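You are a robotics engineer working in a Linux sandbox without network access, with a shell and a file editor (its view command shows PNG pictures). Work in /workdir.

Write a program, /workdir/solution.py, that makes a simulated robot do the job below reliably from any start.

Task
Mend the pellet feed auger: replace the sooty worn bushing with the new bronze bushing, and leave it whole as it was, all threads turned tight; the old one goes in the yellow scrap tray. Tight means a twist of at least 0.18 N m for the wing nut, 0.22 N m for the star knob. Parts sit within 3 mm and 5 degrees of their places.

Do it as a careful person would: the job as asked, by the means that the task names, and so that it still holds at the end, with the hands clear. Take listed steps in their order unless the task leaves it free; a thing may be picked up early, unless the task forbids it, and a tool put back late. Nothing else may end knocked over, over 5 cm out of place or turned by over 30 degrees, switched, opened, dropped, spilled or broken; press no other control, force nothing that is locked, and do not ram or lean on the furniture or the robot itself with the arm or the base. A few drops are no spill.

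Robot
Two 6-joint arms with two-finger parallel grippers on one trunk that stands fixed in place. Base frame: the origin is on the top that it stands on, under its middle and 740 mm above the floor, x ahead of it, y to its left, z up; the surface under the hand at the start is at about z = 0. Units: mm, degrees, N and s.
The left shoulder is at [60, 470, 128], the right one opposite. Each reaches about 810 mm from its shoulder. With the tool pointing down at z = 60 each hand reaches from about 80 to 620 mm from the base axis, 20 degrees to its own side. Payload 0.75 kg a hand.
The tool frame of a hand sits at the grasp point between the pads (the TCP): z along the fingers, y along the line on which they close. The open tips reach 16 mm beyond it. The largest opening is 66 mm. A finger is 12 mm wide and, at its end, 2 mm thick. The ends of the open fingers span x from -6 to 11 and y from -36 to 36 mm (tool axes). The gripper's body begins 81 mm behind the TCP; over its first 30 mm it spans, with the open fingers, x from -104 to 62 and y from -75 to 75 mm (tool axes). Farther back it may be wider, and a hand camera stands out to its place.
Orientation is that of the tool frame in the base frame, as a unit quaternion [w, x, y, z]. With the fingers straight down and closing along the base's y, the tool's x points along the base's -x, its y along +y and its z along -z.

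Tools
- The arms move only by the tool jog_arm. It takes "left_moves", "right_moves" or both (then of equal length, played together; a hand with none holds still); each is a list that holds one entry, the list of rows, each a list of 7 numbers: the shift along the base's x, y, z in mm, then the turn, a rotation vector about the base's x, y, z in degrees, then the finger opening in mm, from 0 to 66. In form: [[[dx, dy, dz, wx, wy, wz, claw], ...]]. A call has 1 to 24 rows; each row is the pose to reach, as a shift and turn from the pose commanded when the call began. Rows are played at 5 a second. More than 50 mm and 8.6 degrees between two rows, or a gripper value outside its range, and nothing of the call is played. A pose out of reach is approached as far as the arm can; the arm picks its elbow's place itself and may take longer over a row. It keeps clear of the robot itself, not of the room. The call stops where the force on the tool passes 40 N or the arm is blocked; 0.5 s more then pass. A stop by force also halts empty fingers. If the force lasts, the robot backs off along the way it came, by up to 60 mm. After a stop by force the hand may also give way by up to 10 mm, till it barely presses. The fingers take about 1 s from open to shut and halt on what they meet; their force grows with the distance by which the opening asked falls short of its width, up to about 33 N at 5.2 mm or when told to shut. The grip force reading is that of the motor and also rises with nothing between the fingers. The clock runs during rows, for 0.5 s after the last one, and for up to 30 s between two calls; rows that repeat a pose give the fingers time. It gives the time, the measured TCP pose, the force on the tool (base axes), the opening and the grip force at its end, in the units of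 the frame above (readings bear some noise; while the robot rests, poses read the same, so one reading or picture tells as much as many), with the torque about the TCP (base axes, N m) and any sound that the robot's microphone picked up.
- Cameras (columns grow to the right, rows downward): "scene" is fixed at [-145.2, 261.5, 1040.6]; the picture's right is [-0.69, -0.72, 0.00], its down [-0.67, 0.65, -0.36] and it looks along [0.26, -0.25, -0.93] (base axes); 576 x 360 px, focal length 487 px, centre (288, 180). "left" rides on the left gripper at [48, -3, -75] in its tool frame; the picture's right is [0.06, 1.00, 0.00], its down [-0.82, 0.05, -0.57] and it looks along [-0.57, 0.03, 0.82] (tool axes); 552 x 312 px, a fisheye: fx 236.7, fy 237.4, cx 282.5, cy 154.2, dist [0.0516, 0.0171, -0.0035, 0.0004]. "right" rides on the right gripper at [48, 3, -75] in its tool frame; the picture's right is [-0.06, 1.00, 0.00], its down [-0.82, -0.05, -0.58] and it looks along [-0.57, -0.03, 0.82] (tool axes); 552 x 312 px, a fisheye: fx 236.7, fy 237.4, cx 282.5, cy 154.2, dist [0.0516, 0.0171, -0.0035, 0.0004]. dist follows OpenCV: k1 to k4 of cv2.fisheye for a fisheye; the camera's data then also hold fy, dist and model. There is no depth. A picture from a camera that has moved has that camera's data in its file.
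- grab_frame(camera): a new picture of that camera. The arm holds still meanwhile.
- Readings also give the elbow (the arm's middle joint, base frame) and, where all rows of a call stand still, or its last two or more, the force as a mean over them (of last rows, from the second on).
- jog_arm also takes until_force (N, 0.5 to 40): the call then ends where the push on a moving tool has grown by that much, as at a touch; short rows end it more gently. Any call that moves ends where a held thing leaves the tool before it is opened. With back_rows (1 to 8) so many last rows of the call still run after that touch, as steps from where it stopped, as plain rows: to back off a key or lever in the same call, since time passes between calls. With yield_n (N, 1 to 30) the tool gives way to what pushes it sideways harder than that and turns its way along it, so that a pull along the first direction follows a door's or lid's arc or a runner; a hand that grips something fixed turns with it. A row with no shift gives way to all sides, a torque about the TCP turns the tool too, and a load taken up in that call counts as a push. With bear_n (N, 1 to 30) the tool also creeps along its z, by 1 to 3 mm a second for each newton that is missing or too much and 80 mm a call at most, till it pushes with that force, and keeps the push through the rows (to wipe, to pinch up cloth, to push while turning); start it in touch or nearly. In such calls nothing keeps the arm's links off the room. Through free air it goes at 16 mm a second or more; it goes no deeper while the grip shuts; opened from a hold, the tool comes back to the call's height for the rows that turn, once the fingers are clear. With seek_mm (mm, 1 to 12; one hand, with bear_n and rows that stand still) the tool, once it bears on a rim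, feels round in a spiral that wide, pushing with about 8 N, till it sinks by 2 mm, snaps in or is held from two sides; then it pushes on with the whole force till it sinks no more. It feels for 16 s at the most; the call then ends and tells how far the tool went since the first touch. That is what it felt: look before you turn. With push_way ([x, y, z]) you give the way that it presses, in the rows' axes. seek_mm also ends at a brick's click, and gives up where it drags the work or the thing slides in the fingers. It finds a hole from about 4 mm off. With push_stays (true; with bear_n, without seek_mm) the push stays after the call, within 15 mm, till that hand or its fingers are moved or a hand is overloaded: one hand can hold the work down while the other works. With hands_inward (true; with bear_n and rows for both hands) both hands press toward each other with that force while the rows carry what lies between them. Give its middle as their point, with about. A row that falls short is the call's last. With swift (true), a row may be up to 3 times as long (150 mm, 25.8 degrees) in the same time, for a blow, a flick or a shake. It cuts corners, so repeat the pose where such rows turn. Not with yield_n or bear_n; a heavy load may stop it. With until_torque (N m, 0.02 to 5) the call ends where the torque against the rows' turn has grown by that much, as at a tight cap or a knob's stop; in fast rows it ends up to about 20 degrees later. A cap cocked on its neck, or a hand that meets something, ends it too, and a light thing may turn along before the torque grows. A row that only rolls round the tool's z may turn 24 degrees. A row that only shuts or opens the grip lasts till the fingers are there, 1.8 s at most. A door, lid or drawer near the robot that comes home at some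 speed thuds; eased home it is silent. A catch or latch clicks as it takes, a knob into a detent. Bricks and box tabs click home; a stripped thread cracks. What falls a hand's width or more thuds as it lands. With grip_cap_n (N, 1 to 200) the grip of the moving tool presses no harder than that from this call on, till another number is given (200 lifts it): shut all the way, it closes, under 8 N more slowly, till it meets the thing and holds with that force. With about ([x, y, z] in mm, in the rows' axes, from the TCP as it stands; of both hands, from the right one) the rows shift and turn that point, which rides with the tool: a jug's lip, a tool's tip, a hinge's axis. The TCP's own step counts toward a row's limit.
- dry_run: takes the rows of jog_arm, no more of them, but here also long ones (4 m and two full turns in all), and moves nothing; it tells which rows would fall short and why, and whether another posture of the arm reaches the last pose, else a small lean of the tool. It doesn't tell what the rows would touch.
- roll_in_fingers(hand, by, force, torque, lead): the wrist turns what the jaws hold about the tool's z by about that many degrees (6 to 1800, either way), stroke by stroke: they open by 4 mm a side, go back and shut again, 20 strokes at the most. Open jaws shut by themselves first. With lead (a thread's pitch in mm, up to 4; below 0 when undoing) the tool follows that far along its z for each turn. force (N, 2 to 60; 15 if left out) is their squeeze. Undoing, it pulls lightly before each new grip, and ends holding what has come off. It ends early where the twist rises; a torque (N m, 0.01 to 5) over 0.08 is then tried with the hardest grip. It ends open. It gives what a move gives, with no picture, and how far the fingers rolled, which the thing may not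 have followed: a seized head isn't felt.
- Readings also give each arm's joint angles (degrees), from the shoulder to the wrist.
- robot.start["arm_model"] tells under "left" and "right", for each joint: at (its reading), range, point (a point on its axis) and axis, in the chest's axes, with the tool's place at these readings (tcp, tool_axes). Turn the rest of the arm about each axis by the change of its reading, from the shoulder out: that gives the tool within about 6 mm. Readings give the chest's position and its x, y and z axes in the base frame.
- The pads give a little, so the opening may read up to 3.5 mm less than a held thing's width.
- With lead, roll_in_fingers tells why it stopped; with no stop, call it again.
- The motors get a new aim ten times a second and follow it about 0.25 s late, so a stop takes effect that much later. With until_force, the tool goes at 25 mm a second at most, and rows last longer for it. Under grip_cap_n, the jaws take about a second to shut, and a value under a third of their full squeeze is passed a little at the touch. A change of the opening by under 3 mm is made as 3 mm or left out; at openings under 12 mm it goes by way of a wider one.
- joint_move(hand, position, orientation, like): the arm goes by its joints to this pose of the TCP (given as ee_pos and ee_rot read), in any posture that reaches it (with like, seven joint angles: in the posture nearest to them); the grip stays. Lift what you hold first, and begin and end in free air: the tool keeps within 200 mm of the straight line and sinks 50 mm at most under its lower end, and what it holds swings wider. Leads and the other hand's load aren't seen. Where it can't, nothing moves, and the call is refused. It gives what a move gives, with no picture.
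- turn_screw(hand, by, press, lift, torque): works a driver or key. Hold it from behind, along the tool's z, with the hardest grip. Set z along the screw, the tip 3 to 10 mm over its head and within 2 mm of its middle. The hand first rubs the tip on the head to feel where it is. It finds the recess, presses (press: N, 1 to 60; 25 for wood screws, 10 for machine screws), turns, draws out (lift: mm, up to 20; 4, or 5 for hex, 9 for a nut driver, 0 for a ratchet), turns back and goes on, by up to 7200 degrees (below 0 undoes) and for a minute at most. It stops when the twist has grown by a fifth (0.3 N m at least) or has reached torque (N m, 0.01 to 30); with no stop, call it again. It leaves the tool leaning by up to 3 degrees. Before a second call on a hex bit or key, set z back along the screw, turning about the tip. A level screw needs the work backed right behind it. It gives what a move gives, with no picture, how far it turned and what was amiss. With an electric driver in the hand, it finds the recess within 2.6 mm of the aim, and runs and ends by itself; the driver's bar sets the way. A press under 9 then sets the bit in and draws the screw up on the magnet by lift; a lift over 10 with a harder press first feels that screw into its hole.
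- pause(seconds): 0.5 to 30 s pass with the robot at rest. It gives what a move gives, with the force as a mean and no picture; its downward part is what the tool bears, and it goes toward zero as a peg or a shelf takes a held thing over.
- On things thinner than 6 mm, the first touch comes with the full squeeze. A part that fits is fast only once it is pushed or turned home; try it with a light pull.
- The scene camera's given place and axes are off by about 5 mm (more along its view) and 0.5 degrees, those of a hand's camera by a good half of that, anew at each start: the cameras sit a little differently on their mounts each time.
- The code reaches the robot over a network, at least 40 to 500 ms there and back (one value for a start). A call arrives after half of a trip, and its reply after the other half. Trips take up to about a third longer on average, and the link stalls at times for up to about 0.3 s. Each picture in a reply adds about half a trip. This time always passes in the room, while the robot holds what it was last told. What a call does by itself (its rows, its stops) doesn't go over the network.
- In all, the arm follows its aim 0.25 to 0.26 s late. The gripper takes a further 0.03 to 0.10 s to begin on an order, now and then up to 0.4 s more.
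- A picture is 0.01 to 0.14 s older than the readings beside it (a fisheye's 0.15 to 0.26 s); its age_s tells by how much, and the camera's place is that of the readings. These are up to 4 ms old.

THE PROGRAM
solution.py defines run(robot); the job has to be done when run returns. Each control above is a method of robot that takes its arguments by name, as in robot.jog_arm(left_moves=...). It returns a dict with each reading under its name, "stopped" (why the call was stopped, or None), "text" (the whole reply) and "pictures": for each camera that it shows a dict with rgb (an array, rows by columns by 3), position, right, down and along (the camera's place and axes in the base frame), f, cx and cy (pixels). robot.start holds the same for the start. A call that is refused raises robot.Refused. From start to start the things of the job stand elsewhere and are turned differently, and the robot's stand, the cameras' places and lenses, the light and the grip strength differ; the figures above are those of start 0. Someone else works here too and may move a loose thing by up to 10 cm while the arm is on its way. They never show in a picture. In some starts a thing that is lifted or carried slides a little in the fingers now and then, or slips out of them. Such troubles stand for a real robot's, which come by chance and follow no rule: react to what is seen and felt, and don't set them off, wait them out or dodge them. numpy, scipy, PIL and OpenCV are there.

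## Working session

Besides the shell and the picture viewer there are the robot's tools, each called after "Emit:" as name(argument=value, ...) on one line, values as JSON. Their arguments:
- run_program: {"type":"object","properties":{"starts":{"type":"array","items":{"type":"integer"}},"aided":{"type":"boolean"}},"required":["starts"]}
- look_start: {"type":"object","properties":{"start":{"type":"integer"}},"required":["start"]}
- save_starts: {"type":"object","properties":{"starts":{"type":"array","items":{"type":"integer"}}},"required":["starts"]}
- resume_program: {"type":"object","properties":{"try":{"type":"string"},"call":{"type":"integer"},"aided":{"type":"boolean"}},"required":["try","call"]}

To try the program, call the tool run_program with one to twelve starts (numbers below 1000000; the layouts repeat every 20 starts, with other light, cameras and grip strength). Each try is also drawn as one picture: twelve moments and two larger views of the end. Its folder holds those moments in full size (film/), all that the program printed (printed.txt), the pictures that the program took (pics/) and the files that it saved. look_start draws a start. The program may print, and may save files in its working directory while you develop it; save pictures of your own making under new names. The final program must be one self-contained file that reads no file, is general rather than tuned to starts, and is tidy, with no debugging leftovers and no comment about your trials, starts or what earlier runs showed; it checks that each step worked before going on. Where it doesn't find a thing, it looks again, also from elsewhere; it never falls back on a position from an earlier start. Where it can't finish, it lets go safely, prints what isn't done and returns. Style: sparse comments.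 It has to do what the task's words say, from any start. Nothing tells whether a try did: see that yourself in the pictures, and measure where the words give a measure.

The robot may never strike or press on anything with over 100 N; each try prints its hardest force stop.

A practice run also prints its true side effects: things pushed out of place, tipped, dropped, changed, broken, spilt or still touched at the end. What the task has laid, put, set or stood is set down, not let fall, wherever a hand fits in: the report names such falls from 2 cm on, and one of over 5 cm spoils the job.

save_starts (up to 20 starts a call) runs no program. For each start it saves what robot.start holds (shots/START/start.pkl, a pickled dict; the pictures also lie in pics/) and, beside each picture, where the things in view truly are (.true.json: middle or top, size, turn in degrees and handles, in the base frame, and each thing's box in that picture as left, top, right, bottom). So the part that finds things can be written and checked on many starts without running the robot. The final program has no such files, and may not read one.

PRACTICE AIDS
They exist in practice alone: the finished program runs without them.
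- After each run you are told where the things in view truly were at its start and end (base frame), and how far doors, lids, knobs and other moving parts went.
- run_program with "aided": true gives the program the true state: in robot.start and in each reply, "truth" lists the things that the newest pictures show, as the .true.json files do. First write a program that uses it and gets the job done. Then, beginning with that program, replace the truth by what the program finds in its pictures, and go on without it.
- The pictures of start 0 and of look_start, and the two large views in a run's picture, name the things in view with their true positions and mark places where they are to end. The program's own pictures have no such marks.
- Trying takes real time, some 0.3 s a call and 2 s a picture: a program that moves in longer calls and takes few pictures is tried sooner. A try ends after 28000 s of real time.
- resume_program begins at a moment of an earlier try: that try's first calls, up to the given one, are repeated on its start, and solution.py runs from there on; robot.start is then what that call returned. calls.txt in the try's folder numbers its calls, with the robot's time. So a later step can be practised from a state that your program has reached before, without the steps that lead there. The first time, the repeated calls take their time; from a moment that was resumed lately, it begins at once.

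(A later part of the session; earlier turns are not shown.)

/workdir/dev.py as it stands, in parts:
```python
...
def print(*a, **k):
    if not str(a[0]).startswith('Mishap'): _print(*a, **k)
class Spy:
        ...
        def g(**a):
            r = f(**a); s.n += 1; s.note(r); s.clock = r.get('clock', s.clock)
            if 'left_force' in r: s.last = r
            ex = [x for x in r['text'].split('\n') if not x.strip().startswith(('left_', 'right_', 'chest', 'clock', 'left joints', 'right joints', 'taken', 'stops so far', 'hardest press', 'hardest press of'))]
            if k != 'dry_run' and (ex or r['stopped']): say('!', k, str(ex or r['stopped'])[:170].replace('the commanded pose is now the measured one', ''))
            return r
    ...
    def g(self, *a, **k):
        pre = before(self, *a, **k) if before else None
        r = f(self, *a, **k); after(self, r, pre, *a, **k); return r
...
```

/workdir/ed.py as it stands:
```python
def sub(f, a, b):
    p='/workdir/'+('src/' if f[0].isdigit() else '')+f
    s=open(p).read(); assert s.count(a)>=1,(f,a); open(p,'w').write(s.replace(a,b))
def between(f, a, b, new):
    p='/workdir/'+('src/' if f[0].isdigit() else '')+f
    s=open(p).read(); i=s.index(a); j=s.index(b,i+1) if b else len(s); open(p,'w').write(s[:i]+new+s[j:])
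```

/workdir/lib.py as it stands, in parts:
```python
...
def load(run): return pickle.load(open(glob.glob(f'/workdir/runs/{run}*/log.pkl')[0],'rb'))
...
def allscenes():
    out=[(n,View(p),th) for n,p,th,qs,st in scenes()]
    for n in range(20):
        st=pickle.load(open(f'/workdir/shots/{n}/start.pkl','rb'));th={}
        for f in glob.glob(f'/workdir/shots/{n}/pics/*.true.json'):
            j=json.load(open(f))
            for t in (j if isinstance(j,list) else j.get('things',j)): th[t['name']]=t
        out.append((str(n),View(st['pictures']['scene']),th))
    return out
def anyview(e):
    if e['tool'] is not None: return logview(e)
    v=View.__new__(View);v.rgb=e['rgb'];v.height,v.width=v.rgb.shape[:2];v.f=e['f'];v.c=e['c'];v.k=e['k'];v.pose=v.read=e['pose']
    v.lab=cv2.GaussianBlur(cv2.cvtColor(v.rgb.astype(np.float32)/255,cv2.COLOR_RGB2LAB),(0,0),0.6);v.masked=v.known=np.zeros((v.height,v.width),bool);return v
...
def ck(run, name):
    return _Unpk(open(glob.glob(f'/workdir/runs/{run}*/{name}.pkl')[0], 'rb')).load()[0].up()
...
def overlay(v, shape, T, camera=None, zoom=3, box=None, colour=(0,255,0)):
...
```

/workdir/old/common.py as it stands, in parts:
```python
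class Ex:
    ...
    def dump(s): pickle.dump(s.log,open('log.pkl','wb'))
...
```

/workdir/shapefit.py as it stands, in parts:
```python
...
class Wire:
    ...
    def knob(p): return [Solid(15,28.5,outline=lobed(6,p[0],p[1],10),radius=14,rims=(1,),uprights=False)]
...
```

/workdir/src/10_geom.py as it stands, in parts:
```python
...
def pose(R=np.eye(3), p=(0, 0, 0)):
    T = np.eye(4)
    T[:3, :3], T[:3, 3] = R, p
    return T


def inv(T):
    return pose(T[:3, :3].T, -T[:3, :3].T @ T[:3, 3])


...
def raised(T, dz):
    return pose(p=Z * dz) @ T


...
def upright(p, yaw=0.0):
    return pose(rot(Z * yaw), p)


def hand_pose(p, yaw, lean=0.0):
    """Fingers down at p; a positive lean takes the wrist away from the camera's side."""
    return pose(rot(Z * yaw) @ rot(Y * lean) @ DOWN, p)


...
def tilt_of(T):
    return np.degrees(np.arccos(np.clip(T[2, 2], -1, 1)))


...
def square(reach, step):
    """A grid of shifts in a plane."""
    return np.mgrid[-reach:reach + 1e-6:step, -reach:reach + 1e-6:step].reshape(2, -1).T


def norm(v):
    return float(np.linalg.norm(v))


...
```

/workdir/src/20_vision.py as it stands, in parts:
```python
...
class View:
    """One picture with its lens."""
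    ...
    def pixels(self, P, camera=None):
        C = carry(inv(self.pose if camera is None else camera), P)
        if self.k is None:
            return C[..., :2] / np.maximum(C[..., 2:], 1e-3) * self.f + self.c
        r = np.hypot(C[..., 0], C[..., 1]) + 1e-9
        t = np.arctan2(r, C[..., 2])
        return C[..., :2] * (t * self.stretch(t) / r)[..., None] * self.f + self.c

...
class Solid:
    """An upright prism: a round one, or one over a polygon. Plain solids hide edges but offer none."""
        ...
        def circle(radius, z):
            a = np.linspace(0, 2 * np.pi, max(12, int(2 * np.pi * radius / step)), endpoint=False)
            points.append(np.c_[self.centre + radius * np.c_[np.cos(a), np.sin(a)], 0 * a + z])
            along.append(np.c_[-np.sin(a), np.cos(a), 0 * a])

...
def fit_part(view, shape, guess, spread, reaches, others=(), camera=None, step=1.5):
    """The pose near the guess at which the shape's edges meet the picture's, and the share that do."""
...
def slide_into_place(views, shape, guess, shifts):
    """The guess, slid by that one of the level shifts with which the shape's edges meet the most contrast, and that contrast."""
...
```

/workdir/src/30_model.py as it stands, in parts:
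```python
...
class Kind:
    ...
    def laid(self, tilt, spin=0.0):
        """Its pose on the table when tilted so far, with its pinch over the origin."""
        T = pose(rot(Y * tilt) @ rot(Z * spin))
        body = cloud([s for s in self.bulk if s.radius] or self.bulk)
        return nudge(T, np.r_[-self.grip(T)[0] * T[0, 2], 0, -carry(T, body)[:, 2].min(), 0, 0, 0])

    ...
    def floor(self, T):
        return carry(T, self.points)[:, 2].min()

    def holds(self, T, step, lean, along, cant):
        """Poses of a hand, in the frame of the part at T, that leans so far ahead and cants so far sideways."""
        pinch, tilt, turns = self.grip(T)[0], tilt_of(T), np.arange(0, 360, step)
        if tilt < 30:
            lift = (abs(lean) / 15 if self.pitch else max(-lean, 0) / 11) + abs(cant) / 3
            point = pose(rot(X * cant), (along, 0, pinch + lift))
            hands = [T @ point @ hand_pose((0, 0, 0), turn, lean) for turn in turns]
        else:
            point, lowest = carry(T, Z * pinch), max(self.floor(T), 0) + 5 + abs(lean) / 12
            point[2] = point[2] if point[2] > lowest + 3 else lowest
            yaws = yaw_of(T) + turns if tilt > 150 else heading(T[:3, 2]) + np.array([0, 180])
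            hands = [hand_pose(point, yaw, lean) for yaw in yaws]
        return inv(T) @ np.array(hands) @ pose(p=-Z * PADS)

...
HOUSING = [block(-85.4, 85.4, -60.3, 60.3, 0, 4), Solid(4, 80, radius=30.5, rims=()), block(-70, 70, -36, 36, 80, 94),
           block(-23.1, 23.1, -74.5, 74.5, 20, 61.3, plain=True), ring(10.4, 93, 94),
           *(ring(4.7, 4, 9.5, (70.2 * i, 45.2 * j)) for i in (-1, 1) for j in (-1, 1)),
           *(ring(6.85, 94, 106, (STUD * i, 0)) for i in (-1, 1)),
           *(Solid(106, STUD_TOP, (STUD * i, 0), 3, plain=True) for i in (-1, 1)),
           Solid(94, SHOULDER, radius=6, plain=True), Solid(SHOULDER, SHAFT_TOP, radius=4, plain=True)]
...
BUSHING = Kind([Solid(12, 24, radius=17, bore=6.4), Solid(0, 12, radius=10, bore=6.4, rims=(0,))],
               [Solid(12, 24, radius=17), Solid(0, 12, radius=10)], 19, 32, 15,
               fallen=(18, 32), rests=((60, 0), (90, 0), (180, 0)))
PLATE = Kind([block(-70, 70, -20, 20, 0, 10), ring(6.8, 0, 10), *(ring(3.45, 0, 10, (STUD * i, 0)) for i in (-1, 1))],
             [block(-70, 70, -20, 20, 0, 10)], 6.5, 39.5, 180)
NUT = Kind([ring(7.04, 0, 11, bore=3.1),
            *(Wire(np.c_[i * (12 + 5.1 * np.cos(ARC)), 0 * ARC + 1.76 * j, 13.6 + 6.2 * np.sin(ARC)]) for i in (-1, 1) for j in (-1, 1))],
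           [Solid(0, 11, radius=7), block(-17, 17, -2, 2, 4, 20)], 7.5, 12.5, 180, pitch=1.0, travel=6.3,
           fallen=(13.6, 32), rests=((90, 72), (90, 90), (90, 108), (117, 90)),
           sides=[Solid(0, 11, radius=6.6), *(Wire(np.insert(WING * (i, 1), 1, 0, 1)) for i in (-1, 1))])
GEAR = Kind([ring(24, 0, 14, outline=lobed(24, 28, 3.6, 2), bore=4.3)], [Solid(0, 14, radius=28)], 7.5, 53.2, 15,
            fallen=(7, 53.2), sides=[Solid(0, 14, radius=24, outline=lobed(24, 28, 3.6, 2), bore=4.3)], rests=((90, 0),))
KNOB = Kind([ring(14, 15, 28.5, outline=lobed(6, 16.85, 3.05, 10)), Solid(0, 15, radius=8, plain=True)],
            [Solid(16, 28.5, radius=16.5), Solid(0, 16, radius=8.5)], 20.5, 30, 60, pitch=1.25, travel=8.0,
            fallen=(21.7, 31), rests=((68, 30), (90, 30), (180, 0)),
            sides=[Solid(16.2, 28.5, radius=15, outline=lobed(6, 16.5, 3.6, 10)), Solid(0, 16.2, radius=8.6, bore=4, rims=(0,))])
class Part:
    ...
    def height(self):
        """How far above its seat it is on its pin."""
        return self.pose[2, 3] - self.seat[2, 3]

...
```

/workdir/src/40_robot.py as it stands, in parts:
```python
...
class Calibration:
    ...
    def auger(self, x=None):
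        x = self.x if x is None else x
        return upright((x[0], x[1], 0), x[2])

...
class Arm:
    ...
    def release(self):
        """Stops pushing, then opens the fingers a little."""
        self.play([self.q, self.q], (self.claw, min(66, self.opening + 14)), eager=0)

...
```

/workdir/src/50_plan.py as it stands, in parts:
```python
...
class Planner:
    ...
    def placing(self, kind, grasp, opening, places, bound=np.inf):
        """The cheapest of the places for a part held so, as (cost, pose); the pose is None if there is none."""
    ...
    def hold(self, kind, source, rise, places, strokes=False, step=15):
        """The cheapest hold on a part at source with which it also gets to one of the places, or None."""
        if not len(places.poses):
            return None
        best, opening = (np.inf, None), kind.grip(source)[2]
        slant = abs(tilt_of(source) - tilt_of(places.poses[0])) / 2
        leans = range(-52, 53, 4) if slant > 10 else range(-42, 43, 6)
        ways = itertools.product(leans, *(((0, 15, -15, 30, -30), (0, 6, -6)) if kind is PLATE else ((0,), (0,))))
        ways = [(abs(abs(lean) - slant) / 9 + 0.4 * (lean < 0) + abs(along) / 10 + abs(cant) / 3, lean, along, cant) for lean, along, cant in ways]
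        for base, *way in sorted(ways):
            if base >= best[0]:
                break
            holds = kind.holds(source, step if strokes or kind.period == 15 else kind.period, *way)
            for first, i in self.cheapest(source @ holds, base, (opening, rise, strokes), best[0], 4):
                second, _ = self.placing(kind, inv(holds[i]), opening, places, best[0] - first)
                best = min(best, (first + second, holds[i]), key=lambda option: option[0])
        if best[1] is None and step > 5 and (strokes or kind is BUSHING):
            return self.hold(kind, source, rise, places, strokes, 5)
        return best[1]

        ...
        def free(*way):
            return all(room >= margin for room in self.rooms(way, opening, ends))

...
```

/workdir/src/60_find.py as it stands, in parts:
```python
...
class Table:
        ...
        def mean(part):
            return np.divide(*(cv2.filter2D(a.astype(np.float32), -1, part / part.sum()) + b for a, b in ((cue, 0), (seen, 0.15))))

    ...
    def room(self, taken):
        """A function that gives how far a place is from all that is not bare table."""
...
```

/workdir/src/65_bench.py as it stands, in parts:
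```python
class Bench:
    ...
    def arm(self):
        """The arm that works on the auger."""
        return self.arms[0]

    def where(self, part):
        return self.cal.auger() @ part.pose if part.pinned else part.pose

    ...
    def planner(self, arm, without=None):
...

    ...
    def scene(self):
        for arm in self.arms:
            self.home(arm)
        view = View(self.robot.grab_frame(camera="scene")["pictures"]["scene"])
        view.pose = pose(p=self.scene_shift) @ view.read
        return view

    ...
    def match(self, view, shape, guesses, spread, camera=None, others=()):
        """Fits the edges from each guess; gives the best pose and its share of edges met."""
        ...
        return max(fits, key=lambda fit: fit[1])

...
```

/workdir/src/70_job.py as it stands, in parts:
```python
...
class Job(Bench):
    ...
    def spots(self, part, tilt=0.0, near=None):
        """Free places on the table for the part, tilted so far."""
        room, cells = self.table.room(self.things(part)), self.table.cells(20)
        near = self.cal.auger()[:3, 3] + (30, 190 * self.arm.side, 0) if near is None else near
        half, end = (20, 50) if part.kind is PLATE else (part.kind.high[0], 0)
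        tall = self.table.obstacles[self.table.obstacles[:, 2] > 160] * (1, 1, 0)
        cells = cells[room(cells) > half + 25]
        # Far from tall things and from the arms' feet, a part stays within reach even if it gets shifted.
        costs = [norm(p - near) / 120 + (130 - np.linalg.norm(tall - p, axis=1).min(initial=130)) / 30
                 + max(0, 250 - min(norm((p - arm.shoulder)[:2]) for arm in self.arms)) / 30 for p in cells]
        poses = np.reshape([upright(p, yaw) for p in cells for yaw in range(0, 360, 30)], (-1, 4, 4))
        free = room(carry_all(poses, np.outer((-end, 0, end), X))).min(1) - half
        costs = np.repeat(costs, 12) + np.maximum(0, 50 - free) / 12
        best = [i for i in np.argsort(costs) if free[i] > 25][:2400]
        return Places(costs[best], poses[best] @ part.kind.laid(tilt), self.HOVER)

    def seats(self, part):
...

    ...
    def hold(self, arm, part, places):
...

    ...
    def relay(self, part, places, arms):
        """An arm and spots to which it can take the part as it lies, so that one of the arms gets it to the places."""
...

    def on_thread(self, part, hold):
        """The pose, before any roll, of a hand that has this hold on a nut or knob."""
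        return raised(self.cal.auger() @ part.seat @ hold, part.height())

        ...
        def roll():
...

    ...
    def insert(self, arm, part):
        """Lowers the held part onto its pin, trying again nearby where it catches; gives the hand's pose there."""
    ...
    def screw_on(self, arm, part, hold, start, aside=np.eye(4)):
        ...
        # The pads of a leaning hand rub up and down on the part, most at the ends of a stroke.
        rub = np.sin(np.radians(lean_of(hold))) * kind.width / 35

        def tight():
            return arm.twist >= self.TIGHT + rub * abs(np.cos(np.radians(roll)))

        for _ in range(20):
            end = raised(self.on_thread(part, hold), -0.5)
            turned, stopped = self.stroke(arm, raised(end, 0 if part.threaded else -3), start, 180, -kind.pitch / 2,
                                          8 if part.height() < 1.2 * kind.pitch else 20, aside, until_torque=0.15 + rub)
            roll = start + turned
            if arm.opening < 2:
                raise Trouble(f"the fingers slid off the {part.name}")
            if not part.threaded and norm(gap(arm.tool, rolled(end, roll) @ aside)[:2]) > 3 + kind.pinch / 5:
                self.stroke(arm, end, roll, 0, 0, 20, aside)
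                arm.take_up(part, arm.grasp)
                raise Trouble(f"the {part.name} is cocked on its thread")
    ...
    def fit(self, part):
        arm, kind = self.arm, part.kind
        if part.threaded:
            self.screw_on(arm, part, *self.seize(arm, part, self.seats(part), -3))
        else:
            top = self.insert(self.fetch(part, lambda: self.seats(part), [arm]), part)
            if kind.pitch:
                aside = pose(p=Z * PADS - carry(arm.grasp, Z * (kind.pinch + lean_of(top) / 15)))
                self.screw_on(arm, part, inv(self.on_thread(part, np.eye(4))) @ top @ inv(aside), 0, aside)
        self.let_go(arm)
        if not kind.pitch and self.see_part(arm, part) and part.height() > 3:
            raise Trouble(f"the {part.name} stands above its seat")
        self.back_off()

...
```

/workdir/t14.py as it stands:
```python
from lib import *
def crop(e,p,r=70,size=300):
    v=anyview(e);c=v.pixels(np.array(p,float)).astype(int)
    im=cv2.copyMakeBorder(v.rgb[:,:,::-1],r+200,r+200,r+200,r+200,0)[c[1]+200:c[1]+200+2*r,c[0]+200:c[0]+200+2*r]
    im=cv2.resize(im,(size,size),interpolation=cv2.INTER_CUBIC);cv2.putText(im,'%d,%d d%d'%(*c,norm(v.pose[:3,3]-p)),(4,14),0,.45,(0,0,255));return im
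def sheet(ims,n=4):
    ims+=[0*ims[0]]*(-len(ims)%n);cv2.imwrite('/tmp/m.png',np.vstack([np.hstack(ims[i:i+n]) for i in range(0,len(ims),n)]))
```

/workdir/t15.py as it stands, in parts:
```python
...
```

```bash
cd /workdir; cat > a.py <<'EOF'
from ed import *
sub('30_model.py', '''    def holds(self, T, step, lean, along, cant):
        """Poses of a hand, in the frame of the part at T, that leans so far ahead and cants so far sideways."""''',
'''    def holds(self, T, step, lean, along, cant, skew):
        """Poses of a hand, in the frame of the part at T, that leans so far ahead, cants sideways and is skew to it."""''')
sub('30_model.py', '''hand_pose((0, 0, 0), turn, lean) for turn in turns]''', '''hand_pose((0, 0, 0), turn + skew, lean) for turn in turns]''')
between('50_plan.py', '''        ways = itertools.product(leans''', '''        for base, *way''', '''        alongs, cants = ((0, 15, -15, 30, -30), (0, 6, -6)) if kind is PLATE else ((0,), (0,))
        skews = (0, 15, -15) if kind is NUT and not strokes and tilt_of(source) < 30 else (0,)
        ways = [(abs(abs(lean) - slant) / 9 + 0.4 * (lean < 0) + np.abs(rest) @ (1 / 10, 1 / 3, 1 / 5), lean, *rest)
                for lean, *rest in itertools.product(leans, alongs, cants, skews)]
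''')
between('70_job.py', '''        cells = cells[room(cells) > half + 25]''', '''        poses = np.reshape(''', '''        cells = cells[room(cells) > half + 25]
        cells = cells[(np.linalg.norm(cells - near, axis=1) < 260) | (cells.sum(1) % 40 == 0)]
        # A part is easiest to take again far from tall things, from the arms' feet and from the table's ends.
        costs = [norm(p - near) / 120 + (130 - np.linalg.norm(tall - p, axis=1).min(initial=130)) / 30 + max(0, abs(p[1]) - 400) / 40
                 + max(0, 250 - min(norm((p - arm.shoulder)[:2]) for arm in self.arms)) / 30 for p in cells]
''')
sub('70_job.py', '''if free[i] > 25][:2400]''', '''if free[i] > 25]''')
sub('40_robot.py', '''(self.claw, min(66, self.opening + 14))''', '''(self.claw, np.clip(self.opening + 14, 26, 66))''')
sub('70_job.py', '''    def on_thread(self, part, hold):
        """The pose, before any roll, of a hand that has this hold on a nut or knob."""
        return raised(self.cal.auger() @ part.seat @ hold, part.height())''', '''    def on_thread(self, part, hold, lower=0.8):
        """The pose, before any roll, of a hand that has this hold on a nut or knob; off the seat there is room to grip lower."""
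        return raised(self.cal.auger() @ part.seat @ hold, max(0, part.height() - lower))''')
sub('70_job.py', '''inv(self.on_thread(part, np.eye(4))) @ top''', '''inv(self.on_thread(part, np.eye(4), 0)) @ top''')
sub('70_job.py', '''0 if part.threaded else -3)''', '''0 if part.threaded else -2.2)''')
EOF
python3 a.py; cat plansim.py | head -60; cat > t17.py <<'EOF'
from lib import *
import time
J=ck('057_start252','ck_9');part=J.nuts[0];arm=J.arm
print(J.hold(arm,part,J.seats(part)))
for n in (615,933,1360):
    J=ck('057_start252','mis_%d'%n);part=J.nuts[0];arm=J.arm
    if part.pose is None: part.pose=upright(part.last_seen*(1,1,0),30)
    t=time.time();a,g=J.relay(part,J.seats(part),[arm]);print(part.pose[:3,3],a and a.name,g and len(g.poses),time.time()-t)
J=ck('057_start248','ck_5');part=J.plate;arm=J.arm
t=time.time();pl=J.planner(arm,part);sp=J.spots(part);h=J.hold(arm,part,sp);print(len(sp.poses),pl.placing(PLATE,inv(h),59.5,sp),time.time()-t)
EOF
python3 t17.py
```

```text
# offline check of the planner on surveyed maps
from t5 import *
import time
def desc(W): return '%.0f/%.0f'%(yaw_of(W),np.degrees(np.arcsin(W[2,0]))*-1)+('c%.0f'%np.degrees(np.arcsin(W[2,1])) if abs(W[2,1])>.02 else '')
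ST=dict(detours=0)
_d=Planner.detour
def detour(s,*a): ST['detours']+=1;return _d(s,*a)
Planner.detour=detour
def world(n):
    J=surveyed('03%d_start%d'%(5+(n>89),n))[0];log=[]
    for a in J.arms: a.q=Arm.HOME.copy();a.calibrated=True
    def go(arm,T,op):
        q=arm.reach(T,spare=.4);P=J.planner(arm);legs=P.route(q,op);d=ST.pop('detours');ST['detours']=0
        room=min(P.rooms([arm.q]+sum(legs,[]),op,[])) if legs else -99
        if d or room<4: log.append('[D%d r%.0f]'%(d,room))
        arm.q=q
    def pick(arm,part,places):
        h=J.hold(arm,part,places);assert h is not None;W=J.where(part)@h;log.append(arm.name[0]*(arm is not J.arm)+desc(W)+('a%.0f'%carry(h,Z*12)[0] if part is J.plate else ''))
        go(arm,raised(W,J.rise(part)),part.kind.grip(part.pose)[2]);arm.load,arm.grasp=part,inv(h);arm.opening=part.kind.grip(part.pose)[1]
        part.lifted_at,part.pose,part.pinned=part.tilt(),None,False
    def unscrew(arm,part):
        h=J.planner(arm,part).hold(part.kind,J.where(part),35,J.spots(part),True);W=J.where(part)@h;log.append(desc(W));go(arm,raised(W,35),50);arm.load,arm.grasp=part,inv(upright((0,0,0),-yaw_of(h))@h);arm.opening=part.kind.width
        part.pose,part.pinned=None,False
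    def set_down(arm,places):
        T=J.planner(arm).place_for_load(places);W=T@inv(arm.grasp);log.append('>%d,%d;'%(*T[:2,3],) if T[2,3]<50 else ';');go(arm,raised(W,places.rise),arm.opening);arm.load.pose=T;arm.load=None;arm.opening=min(66,arm.opening+14)
    def fit(part):
        arm=J.fetch(part,lambda:J.seats(part),[J.arm]);set_down(arm,J.seats(part));part.pose=inv(J.cal.auger())@part.pose;part.pinned=True
    J.pick,J.unscrew,J.set_down,J.fit=pick,unscrew,set_down,fit;J.hover=J.see_tray=lambda *a:None
    return J,log
if __name__=='__main__':
  for n in map(int,sys.argv[1:]):
    J,log=world(n);t0=time.time()
    for what,step,args in J.steps()[1:-1]:
        try: step(*args)
        except Exception as e: log.append('FAIL %s %r'%(what,e));break
    print(n,'%.0fs'%(time.time()-t0),' '.join(log).replace(' >','>').replace(' ;',';'),flush=True)
[[-0.96  0.26 -0.1   1.21]
 [ 0.26  0.97  0.03 -0.32]
 [ 0.1  -0.   -0.99 19.83]
 [ 0.    0.    0.    1.  ]]
[219.16 -98.55   0.  ] left 24 21.004935026168823
[219.16 -98.55   0.  ] left 24 21.321548461914062
[219.16 -98.55   0.  ] left 24 20.656001806259155
1836 (np.float64(4.974242700775034), array([[  0.87,  -0.5 ,   0.  , 280.  ],
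       [  0.5 ,   0.87,   0.  , -40.  ],
       [  0.  ,   0.  ,   1.  ,   0.  ],
       [  0.  ,   0.  ,   0.  ,   1.  ]])) 2.7969632148742676
```

```bash
cd /workdir; (python3 plansim.py $(seq 80 99) > /tmp/plansim.txt 2>&1 &); for r in runs/04[6-9]* runs/05*; do a=$(grep -c "share .* \[(" $r/trace.txt); b=$(grep -c "part .* n 4 share" $r/trace.txt); echo -n "$(basename $r | sed 's/_start/:/'):$a/$b "; done; echo; du -sh runs; df -h /workdir | tail -1
```

```text
046:101:4/0 047:100:/ 048:112:68/34 048:116:56/4 048:121:73/4 048:130:76/4 048:134:60/22 048:137:57/4 049:140:82/28 049:141:51/80 049:142:68/9 049:143:60/8 049:148:64/4 049:150:74/4 049:154:67/12 049:157:87/41 050:160:11/4 050:161:14/4 050:162:12/4 050:163:10/4 050:164:22/4 050:165:10/4 050:166:11/4 050:168:16/4 050:170:22/4 050:174:17/4 051:164:/ 052:164:/ 053:171:50/14 053:172:23/4 053:173:61/40 053:175:30/8 053:176:22/4 053:177:28/7 053:178:31/12 053:179:43/14 053:180:30/20 053:181:28/6 053:182:22/4 053:183:23/4 054:190:242/232 054:191:78/12 054:192:189/60 054:193:42/4 054:194:42/4 054:195:151/94 054:196:170/150 054:197:54/10 054:198:132/84 054:199:60/6 054:200:61/4 054:201:33/4 055:202:0/14 055:203:0/4 055:204:0/12 055:205:0/4 055:206:0/4 055:207:0/26 055:208:0/4 055:209:0/9 055:220:0/4 055:221:0/9 055:232:0/4 055:234:0/4 056:210:0/12 056:211:0/22 056:212:0/89 056:213:0/14 056:214:0/8 056:215:0/8 056:216:0/120 056:217:0/384 056:218:0/109 056:219:0/18 056:240:0/397 056:241:0/238 057:242:0/4 057:243:0/4 057:244:0/4 057:245:0/4 057:246:0/10 057:247:0/4 057:248:0/18 057:249:0/4 057:252:0/358 057:258:0/16 057:260:0/10 057:261:0/4 
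9.8G	runs
/dev/vda        252G   12G   70G  14% /grep: runs/047_start100/trace.txt: No such file or directory
grep: runs/047_start100/trace.txt: No such file or directory
grep: runs/051_start164/trace.txt: No such file or directory
grep: runs/051_start164/trace.txt: No such file or directory
grep: runs/052_start164/trace.txt: No such file or directory
grep: runs/052_start164/trace.txt: No such file or directory
```

```bash
cd /workdir; cat > mkset.py <<'EOF'
# gathers the close looks of searches into one small set
from t15 import *
import os
out=[]
for d in sorted(glob.glob('runs/04[89]*')+glob.glob('runs/05[3-7]*')):
    run=os.path.basename(d)
    rows={}
    for l in open(d+'/trace.txt'):
        m=re.match(r'(\d+) \S+\s+pic (\d+) part (\w+) \[(.*?)\] y(\S+) t(\S+) T(\S+) moved .* n 4 share ([\d.]+)',l)
        if m: rows.setdefault(int(m[2]),[]).append((float(m[8]),np.array(m[4].split(),float),float(m[5]),float(m[7]),m[3],int(m[1])))
    rows={k:v for k,v in rows.items() if v[0][4] in ('nut','knob','gear','plate') or (v[0][4]=='bushing' and k>16)}
    if run=='057_start252': rows={k:v for k,v in rows.items() if k<70}
    if not rows: continue
    L=load(run)
    for i,v in rows.items():
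        e=L[i];best=max(v,key=lambda x:x[0])
        cks=sorted(glob.glob(d+'/mis_*.pkl'),key=lambda f:abs(int(f.split('mis_')[1][:-4])-best[5]))
        out.append(dict(run=run,idx=i,kind=best[4],call=best[5],share=best[0],p=best[1],yaw=best[2],tilt=best[3],entry=e,ck=os.path.basename(cks[0])[:-4] if cks else None))
pickle.dump(out,open('looks.pkl','wb'))
print(len(out),collections.Counter(o['kind'] for o in out))
EOF
python3 mkset.py; ls -la looks.pkl; cat /tmp/plansim.txt
```

```text
1108 Counter({'nut': 583, 'gear': 221, 'plate': 136, 'knob': 92, 'bushing': 76})
-rw-r--r-- 1 agent agent 573998058 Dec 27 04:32 looks.pkl
```

```bash
cd /workdir; cat > mkset2.py <<'EOF'
from t15 import *
S=pickle.load(open('looks.pkl','rb'))
groups=[]
for o in S:
    o['mid']=o['p']
    for g in groups:
        if g[0]['run']==o['run'] and g[0]['kind']==o['kind'] and norm((g[0]['p']-o['p'])[:2])<22 and (len(g)>1 and o['idx']-g[-1]['idx']>1 and g[0]['run'][:3]=='056' or o['idx']-g[-1]['idx']==1):
            g.append(o);break
    else: groups.append([o])
for g in groups:
    del g[4:]
    for o in g:
        t=[t for t in (o['entry']['truth'] or []) if o['kind'] in t['name'] and 'centre' in t and norm((np.array(t['centre'])-o['p'])[:2])<30]
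        o['true']=None if not o['entry']['truth'] else (t[0] if t else False)
pickle.dump(groups,open('groups.pkl','wb'))
print(len(groups),collections.Counter((g[0]['kind'],len(g)>1,None if g[0]['true'] is None else bool(g[0]['true'])) for g in groups))
EOF
python3 mkset2.py; rm looks.pkl; cat /tmp/plansim.txt
```

```text
833 Counter({('gear', False, None): 190, ('nut', False, None): 188, ('nut', False, False): 126, ('knob', False, False): 64, ('plate', False, None): 57, ('nut', True, None): 37, ('nut', True, True): 34, ('bushing', False, False): 30, ('plate', True, None): 17, ('nut', False, True): 12, ('bushing', False, True): 10, ('bushing', False, None): 10, ('bushing', True, True): 9, ('gear', False, False): 7, ('knob', True, True): 7, ('gear', False, True): 6, ('nut', True, False): 5, ('gear', True, None): 5, ('knob', False, True): 4, ('knob', True, None): 4, ('plate', True, True): 3, ('gear', True, True): 3, ('bushing', True, None): 3, ('bushing', True, False): 1, ('knob', True, False): 1})
```

```bash
cd /workdir; cat > t18.py <<'EOF'
from t15 import *
G=pickle.load(open('groups.pkl','rb'))
def tile(o,label,r=42,size=150):
    v=anyview(o['entry']);c=v.pixels(o['p']*(1,1,0)+Z*9).astype(int)
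    im=cv2.copyMakeBorder(v.rgb[:,:,::-1],r+300,r+300,r+300,r+300,0)[c[1]+300:c[1]+300+2*r,c[0]+300:c[0]+300+2*r]
    im=cv2.resize(im,(size,size),interpolation=cv2.INTER_CUBIC);cv2.putText(im,label,(2,12),0,.42,(0,0,255));return im
if __name__=='__main__':
    ims=[tile(g[0],'%d T%d %.2f n%d'%(i,g[0]['tilt'],g[0]['share'],len(g))) for i,g in enumerate(G) if g[0]['kind']=='nut' and g[0]['true'] is None and (len(g)>1 or g[0]['share']>0.45)]
    print(len(ims));sheet(ims,10)
EOF
python3 t18.py
```

```text
115
```

View /tmp/m.png

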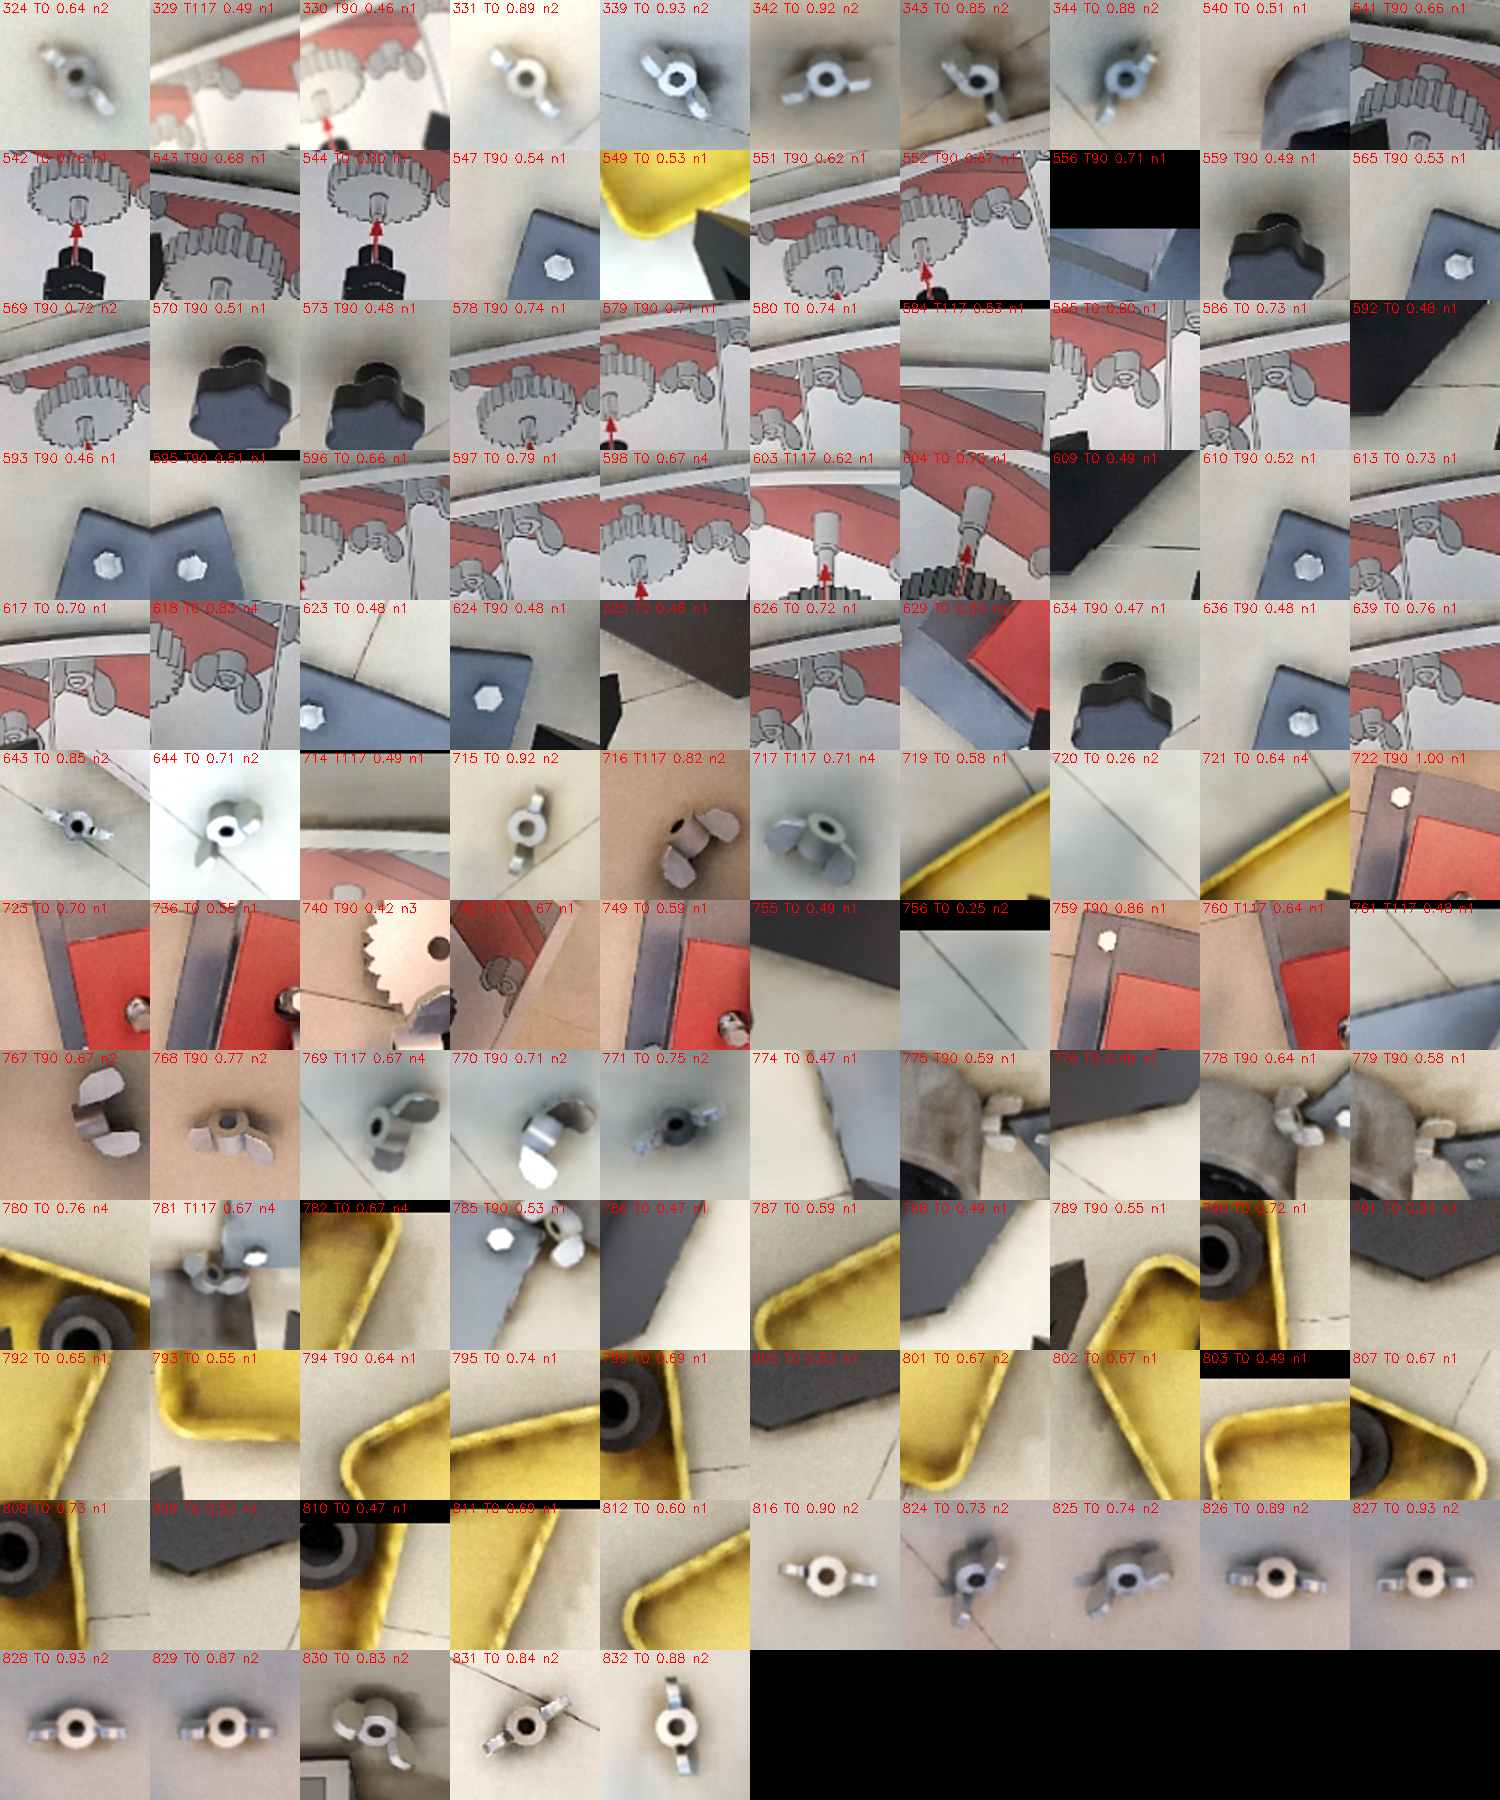

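```bash
cd /workdir; cat /tmp/plansim.txt | cut -c1-260; cat > t19.py <<'EOF'
from t18 import *
class Fin:
    plain=False
    def __init__(s,outline,half):
        s.outline,s.half=np.array(outline,float),half
    def edges(s,eye,step):
        P=np.insert(s.outline,1,0,1);along=np.gradient(P,axis=0);along/=np.linalg.norm(along,axis=1)[:,None]
        out=np.cross(along,Y);out*=np.sign((out*(P-P.mean(0))).sum())
        facing=((eye-P)*out).sum(1)>0
        keep=np.r_[facing|(eye[1]>s.half),facing|(eye[1]<-s.half)]
        return np.vstack([P+Y*s.half,P-Y*s.half])[keep],np.vstack([along,along])[keep]
    def hides(s,P,eye,skin):
        D=eye-P;t=-P[:,1]/np.where(np.abs(D[:,1])<1e-6,1e-6,D[:,1]);Q=(P+D*t[:,None])[:,[0,2]]
        e=np.roll(s.outline,-1,0)-s.outline;c=e[:,0]*(Q[:,None,1]-s.outline[:,1])-e[:,1]*(Q[:,None,0]-s.outline[:,0])
        return (t>0)&((c>0).all(1)|(c<0).all(1))&(np.abs(np.abs(P[:,1])-s.half)>1e-3)
def nut(W=None,r=7.0):
    W=np.array([(7.0, 3.3), (14, 6.5), (17, 12.5), (16.5, 17.5), (14, 19.7), (9.5, 19.7), (7.3, 17.5), (6.7, 11)]) if W is None else W
    W=np.vstack([np.linspace(a,b,max(1,round(norm(b-a)/1.6)),endpoint=False) for a,b in zip(W,W[1:])]+[W[-1:]])
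    return [Solid(0,11,radius=r,bore=3.1),*(Fin(W*(i,1),1.76) for i in (-1,1))]
def best(v,shape,p,rests,k=4):
    out=[]
    for tilt,spin in rests:
        f=[slide_into_place([v],shape,upright(p*(1,1,0),y)@NUT.laid(tilt,spin),square(20,1.3)) for y in range(0,360 if tilt else 180,15)]
        for T,_ in sorted(f,key=lambda x:-x[1])[:k]:
            T,s=fit_part(v,shape,T,np.diag(np.square([2,2,1.5,4,4,6])),(5,4,3,2,2,2));out.append((s,T))
    return max(out,key=lambda x:x[0])
if __name__=='__main__':
    ims=[];shape=nut()
    for i in (716,717,767,768,769,770,644,824):
        for o in G[i][:2 if i<771 and i>700 else 1][-1:] if i in (716,769) else G[i][:1]:
            v=anyview(o['entry']);s,T=best(v,shape,o['p'],NUT.rests)
            a=overlay(v,shape,T,box=40,zoom=5);cv2.putText(a,'%d T%d %.2f z%.1f'%(i,tilt_of(T),s,NUT.floor(T)),(4,16),0,.55,(0,0,255));ims.append(a)
    sheet(ims,4)
EOF
python3 t19.py
```

```text
80 38s -15/-12>220,280; 45/-12>80,240; 15/-12>240,360; -15/-6>160,280; 90/-6c6a0>280,480; 90/-42>136,-214; 75/-12; 30/-6c6a0; -90/-6; -120/-12; -0/-12; -120/-12;
81 28s 166/12>200,-260; -44/-18>280,-320; 136/12>260,-200; -179/18>340,-240; -89/-30c-6a0>360,-380; 16/-42>109,170; 90/-18; -120/-30c-6a0; 30/18; 60/12; 45/-18; 150/12;
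```

View /tmp/m.png

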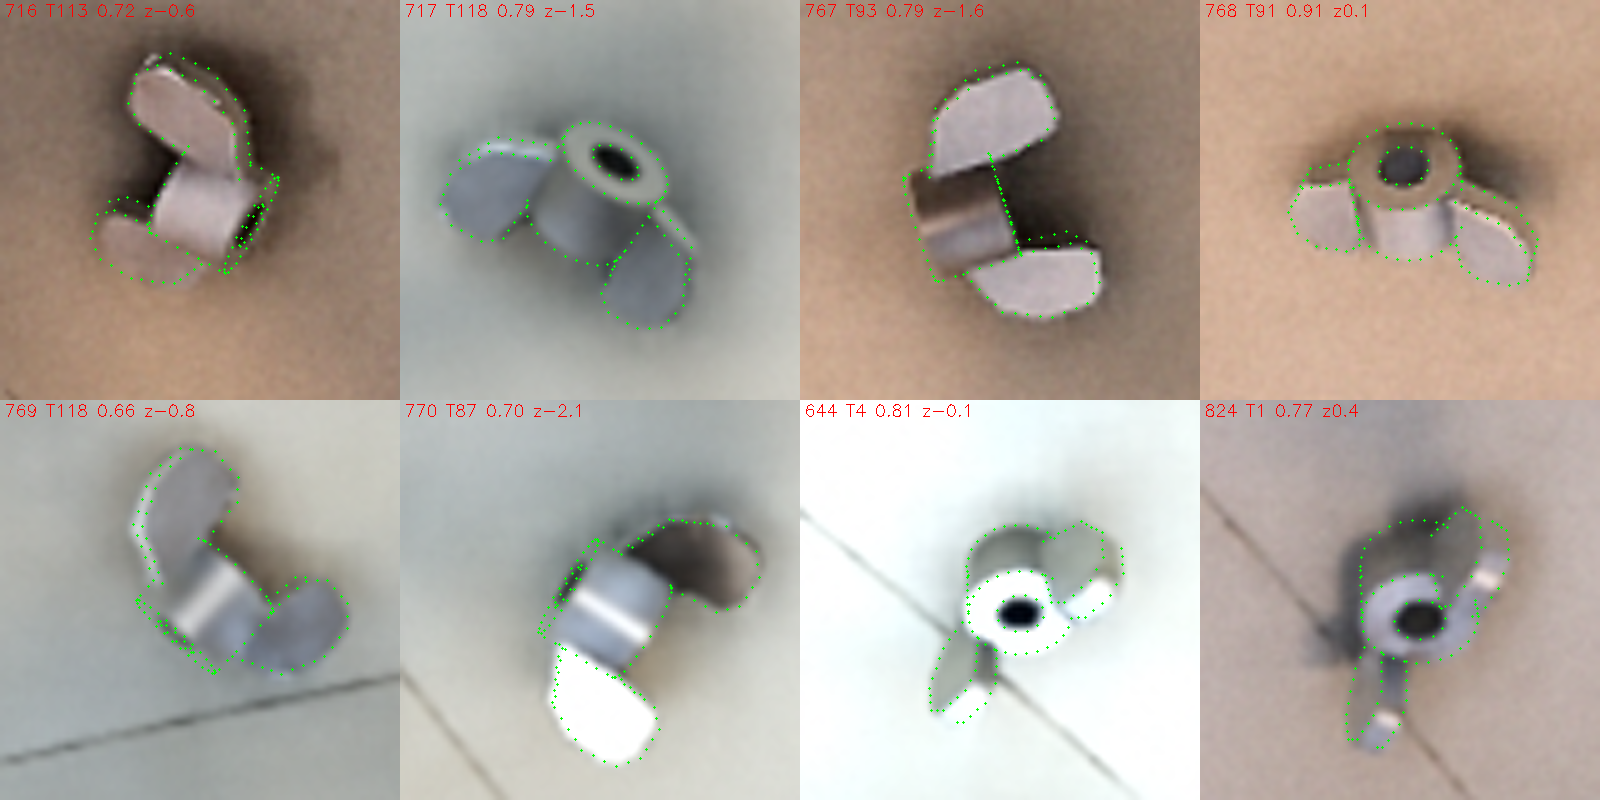

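```bash
cd /workdir; cat > t20.py <<'EOF'
from t19 import *
import time
NUT.sides=nut()
POS={324,331,339,342,343,344,643,644,715,716,717,767,768,769,770,771,775,778,779,781,816,*range(824,833)}
KINDS=dict(nut=NUT,gear=GEAR,knob=KNOB,plate=PLATE,bushing=BUSHING)
def cands(v,kind,p,others,k=3):
    out=[]
    for tilt,rests in itertools.groupby(kind.rests,key=lambda r:r[0]):
        shape=kind.sides if kind is NUT else kind.shape(tilt)
        f=[slide_into_place([v],shape,upright(p*(1,1,0),y)@kind.laid(tilt,spin),square(26,1.3)) for _,spin in rests for y in (range(0,360,15) if tilt%180 else range(0,kind.period,5 if kind is GEAR else 15))]
        for T,c in sorted(f,key=lambda x:-x[1])[:k]:
            T,s=fit_part(v,shape,T,np.diag(np.square([2,2,1.5,2,2,6])),(5,4,3,2,2),others);out.append((tilt,T,s,c))
    return out
if __name__=='__main__':
    rng=np.random.default_rng(0);res=[];t0=time.time()
    for i,g in enumerate(G):
        o=g[0];label=bool(o['true']) if o['true'] is not None else (i in POS if o['kind']=='nut' else None)
        if o['kind']=='nut' and not label and o['share']<0.55 and rng.random()>0.1: continue
        if o['kind']!='nut' and not label and o['share']<0.45 and rng.random()>0.1: continue
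        for j,o in enumerate(g[:2]):
            v=anyview(o['entry']);others=[(HOUSING,o['entry']['auger'])]
            res.append(dict(g=i,j=j,kind=o['kind'],label=label,cands=cands(v,KINDS[o['kind']],o['p'],others)))
    pickle.dump(res,open('cands.pkl','wb'));print(len(res),time.time()-t0)
EOF
timeout 570 python3 t20.py; cat /tmp/plansim.txt | cut -c1-260
```

```text
430 382.877304315567
80 38s -15/-12>220,280; 45/-12>80,240; 15/-12>240,360; -15/-6>160,280; 90/-6c6a0>280,480; 90/-42>136,-214; 75/-12; 30/-6c6a0; -90/-6; -120/-12; -0/-12; -120/-12;
81 28s 166/12>200,-260; -44/-18>280,-320; 136/12>260,-200; -179/18>340,-240; -89/-30c-6a0>360,-380; 16/-42>109,170; 90/-18; -120/-30c-6a0; 30/18; 60/12; 45/-18; 150/12;
82 26s -46/-0>320,300; -46/-0>320,400; -46/-0>240,280; -31/-0>400,320; -91/-0a0>140,220; 14/-24>273,-147; -30/-6; -90/-0a0; -90/-0; -0/-0; -15/-0; -30/-0;
83 27s -45/-0>320,300; -45/-0>320,400; -45/-0>240,280; -30/-0>420,380; -90/-0a0>140,220; 15/-24>274,-143; 165/-0; -90/-0a0; -0/-0; -0/-0; -15/-0; -30/-0;
84 33s -45/-0>280,300; -60/-0>200,260; -45/-0>280,380; -30/-0>200,-40; -90/-12a0>80,240; -120/-24>285,-147; -75/-0; 30/-12a0; -90/-0; 180/-0; 30/-0; -150/-0;
85 26s -29/-0>320,300; -59/-0>320,400; -29/-0>240,280; -29/-0>160,240; -89/-0a0>320,500; -59/-0>238,-56; -135/12; -0/-0a0; -90/-0; -0/-0; 0/-0; -30/-0;
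86 33s -30/-0>280,300; -60/-0>300,400; -30/-0>200,260; -30/-0>160,180; -90/-0a0>380,460; -120/-24>286,-144; -165/6; 120/-0a0; -90/-0; 30/-0; 30/-0; -0/-0;
87 37s -45/-0>300,300; -45/-0>320,400; -45/-0>220,280; -30/-0>160,220; -90/-0a0>360,480; -60/-6>196,-78; -165/-12; -30/-0a0; -120/-0; -0/-0; -15/-0; -0/-0;
88 29s -61/-0>220,280; -61/-0>300,340; -61/-0>320,240; -31/-0>320,160; -91/-0a0>300,440; -91/-24>179,-155; -75/-0; -0/-0a0; -90/-0; -90/-0; 0/-0; -30/-0;
89 38s -60/-0>220,280; -60/-0>300,340; -60/-0>300,240; -45/-0>380,400; -90/-0a0>460,420; -60/-24>177,-157; 60/-12 [D1 r10]; -90/-0a0; -0/-0; -30/-0; -30/-0; -30/-0;
90 27s -45/-0>340,240; -60/-0>240,240; 90/-12>400,180; -45/-0>420,260; -90/-0a0>320,340; 0/24>154,-152; -15/-0; -0/-0a0; -30/-0; 30/-12; -60/-0; -30/-0;
91 83s -60/-0>220,280; -75/-0>280,360; -60/-0>140,260; [D1 r11] -45/-0 [D1 r11]>280,280; -90/-0a0>320,480; -90/-24>180,-171; -15/-12; -150/-0a0; 90/-0; 90/-0 [D1 r11]; [D1 r11] -15/-0; -30/-0;
```

```bash
cd /workdir; cat > t21.py <<'EOF'
from t14 import *
ims=[]
for n in range(20):
    st=pickle.load(open(f'shots/{n}/start.pkl','rb'));v=View(st['pictures']['scene']);im=v.rgb[:,:,::-1].copy()
    for y in (-605,605):
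        uv=v.pixels(np.array([(x,y,0.) for x in range(0,640,40)]))
        for p in uv: cv2.circle(im,(int(p[0]),int(p[1])),2,(0,255,0),-1)
    im=cv2.resize(im,(400,250),interpolation=cv2.INTER_AREA);cv2.putText(im,str(n),(4,16),0,.6,(0,0,255),2);ims.append(im)
sheet(ims,4)
EOF
python3 t21.py
```

```text
(no output)
```

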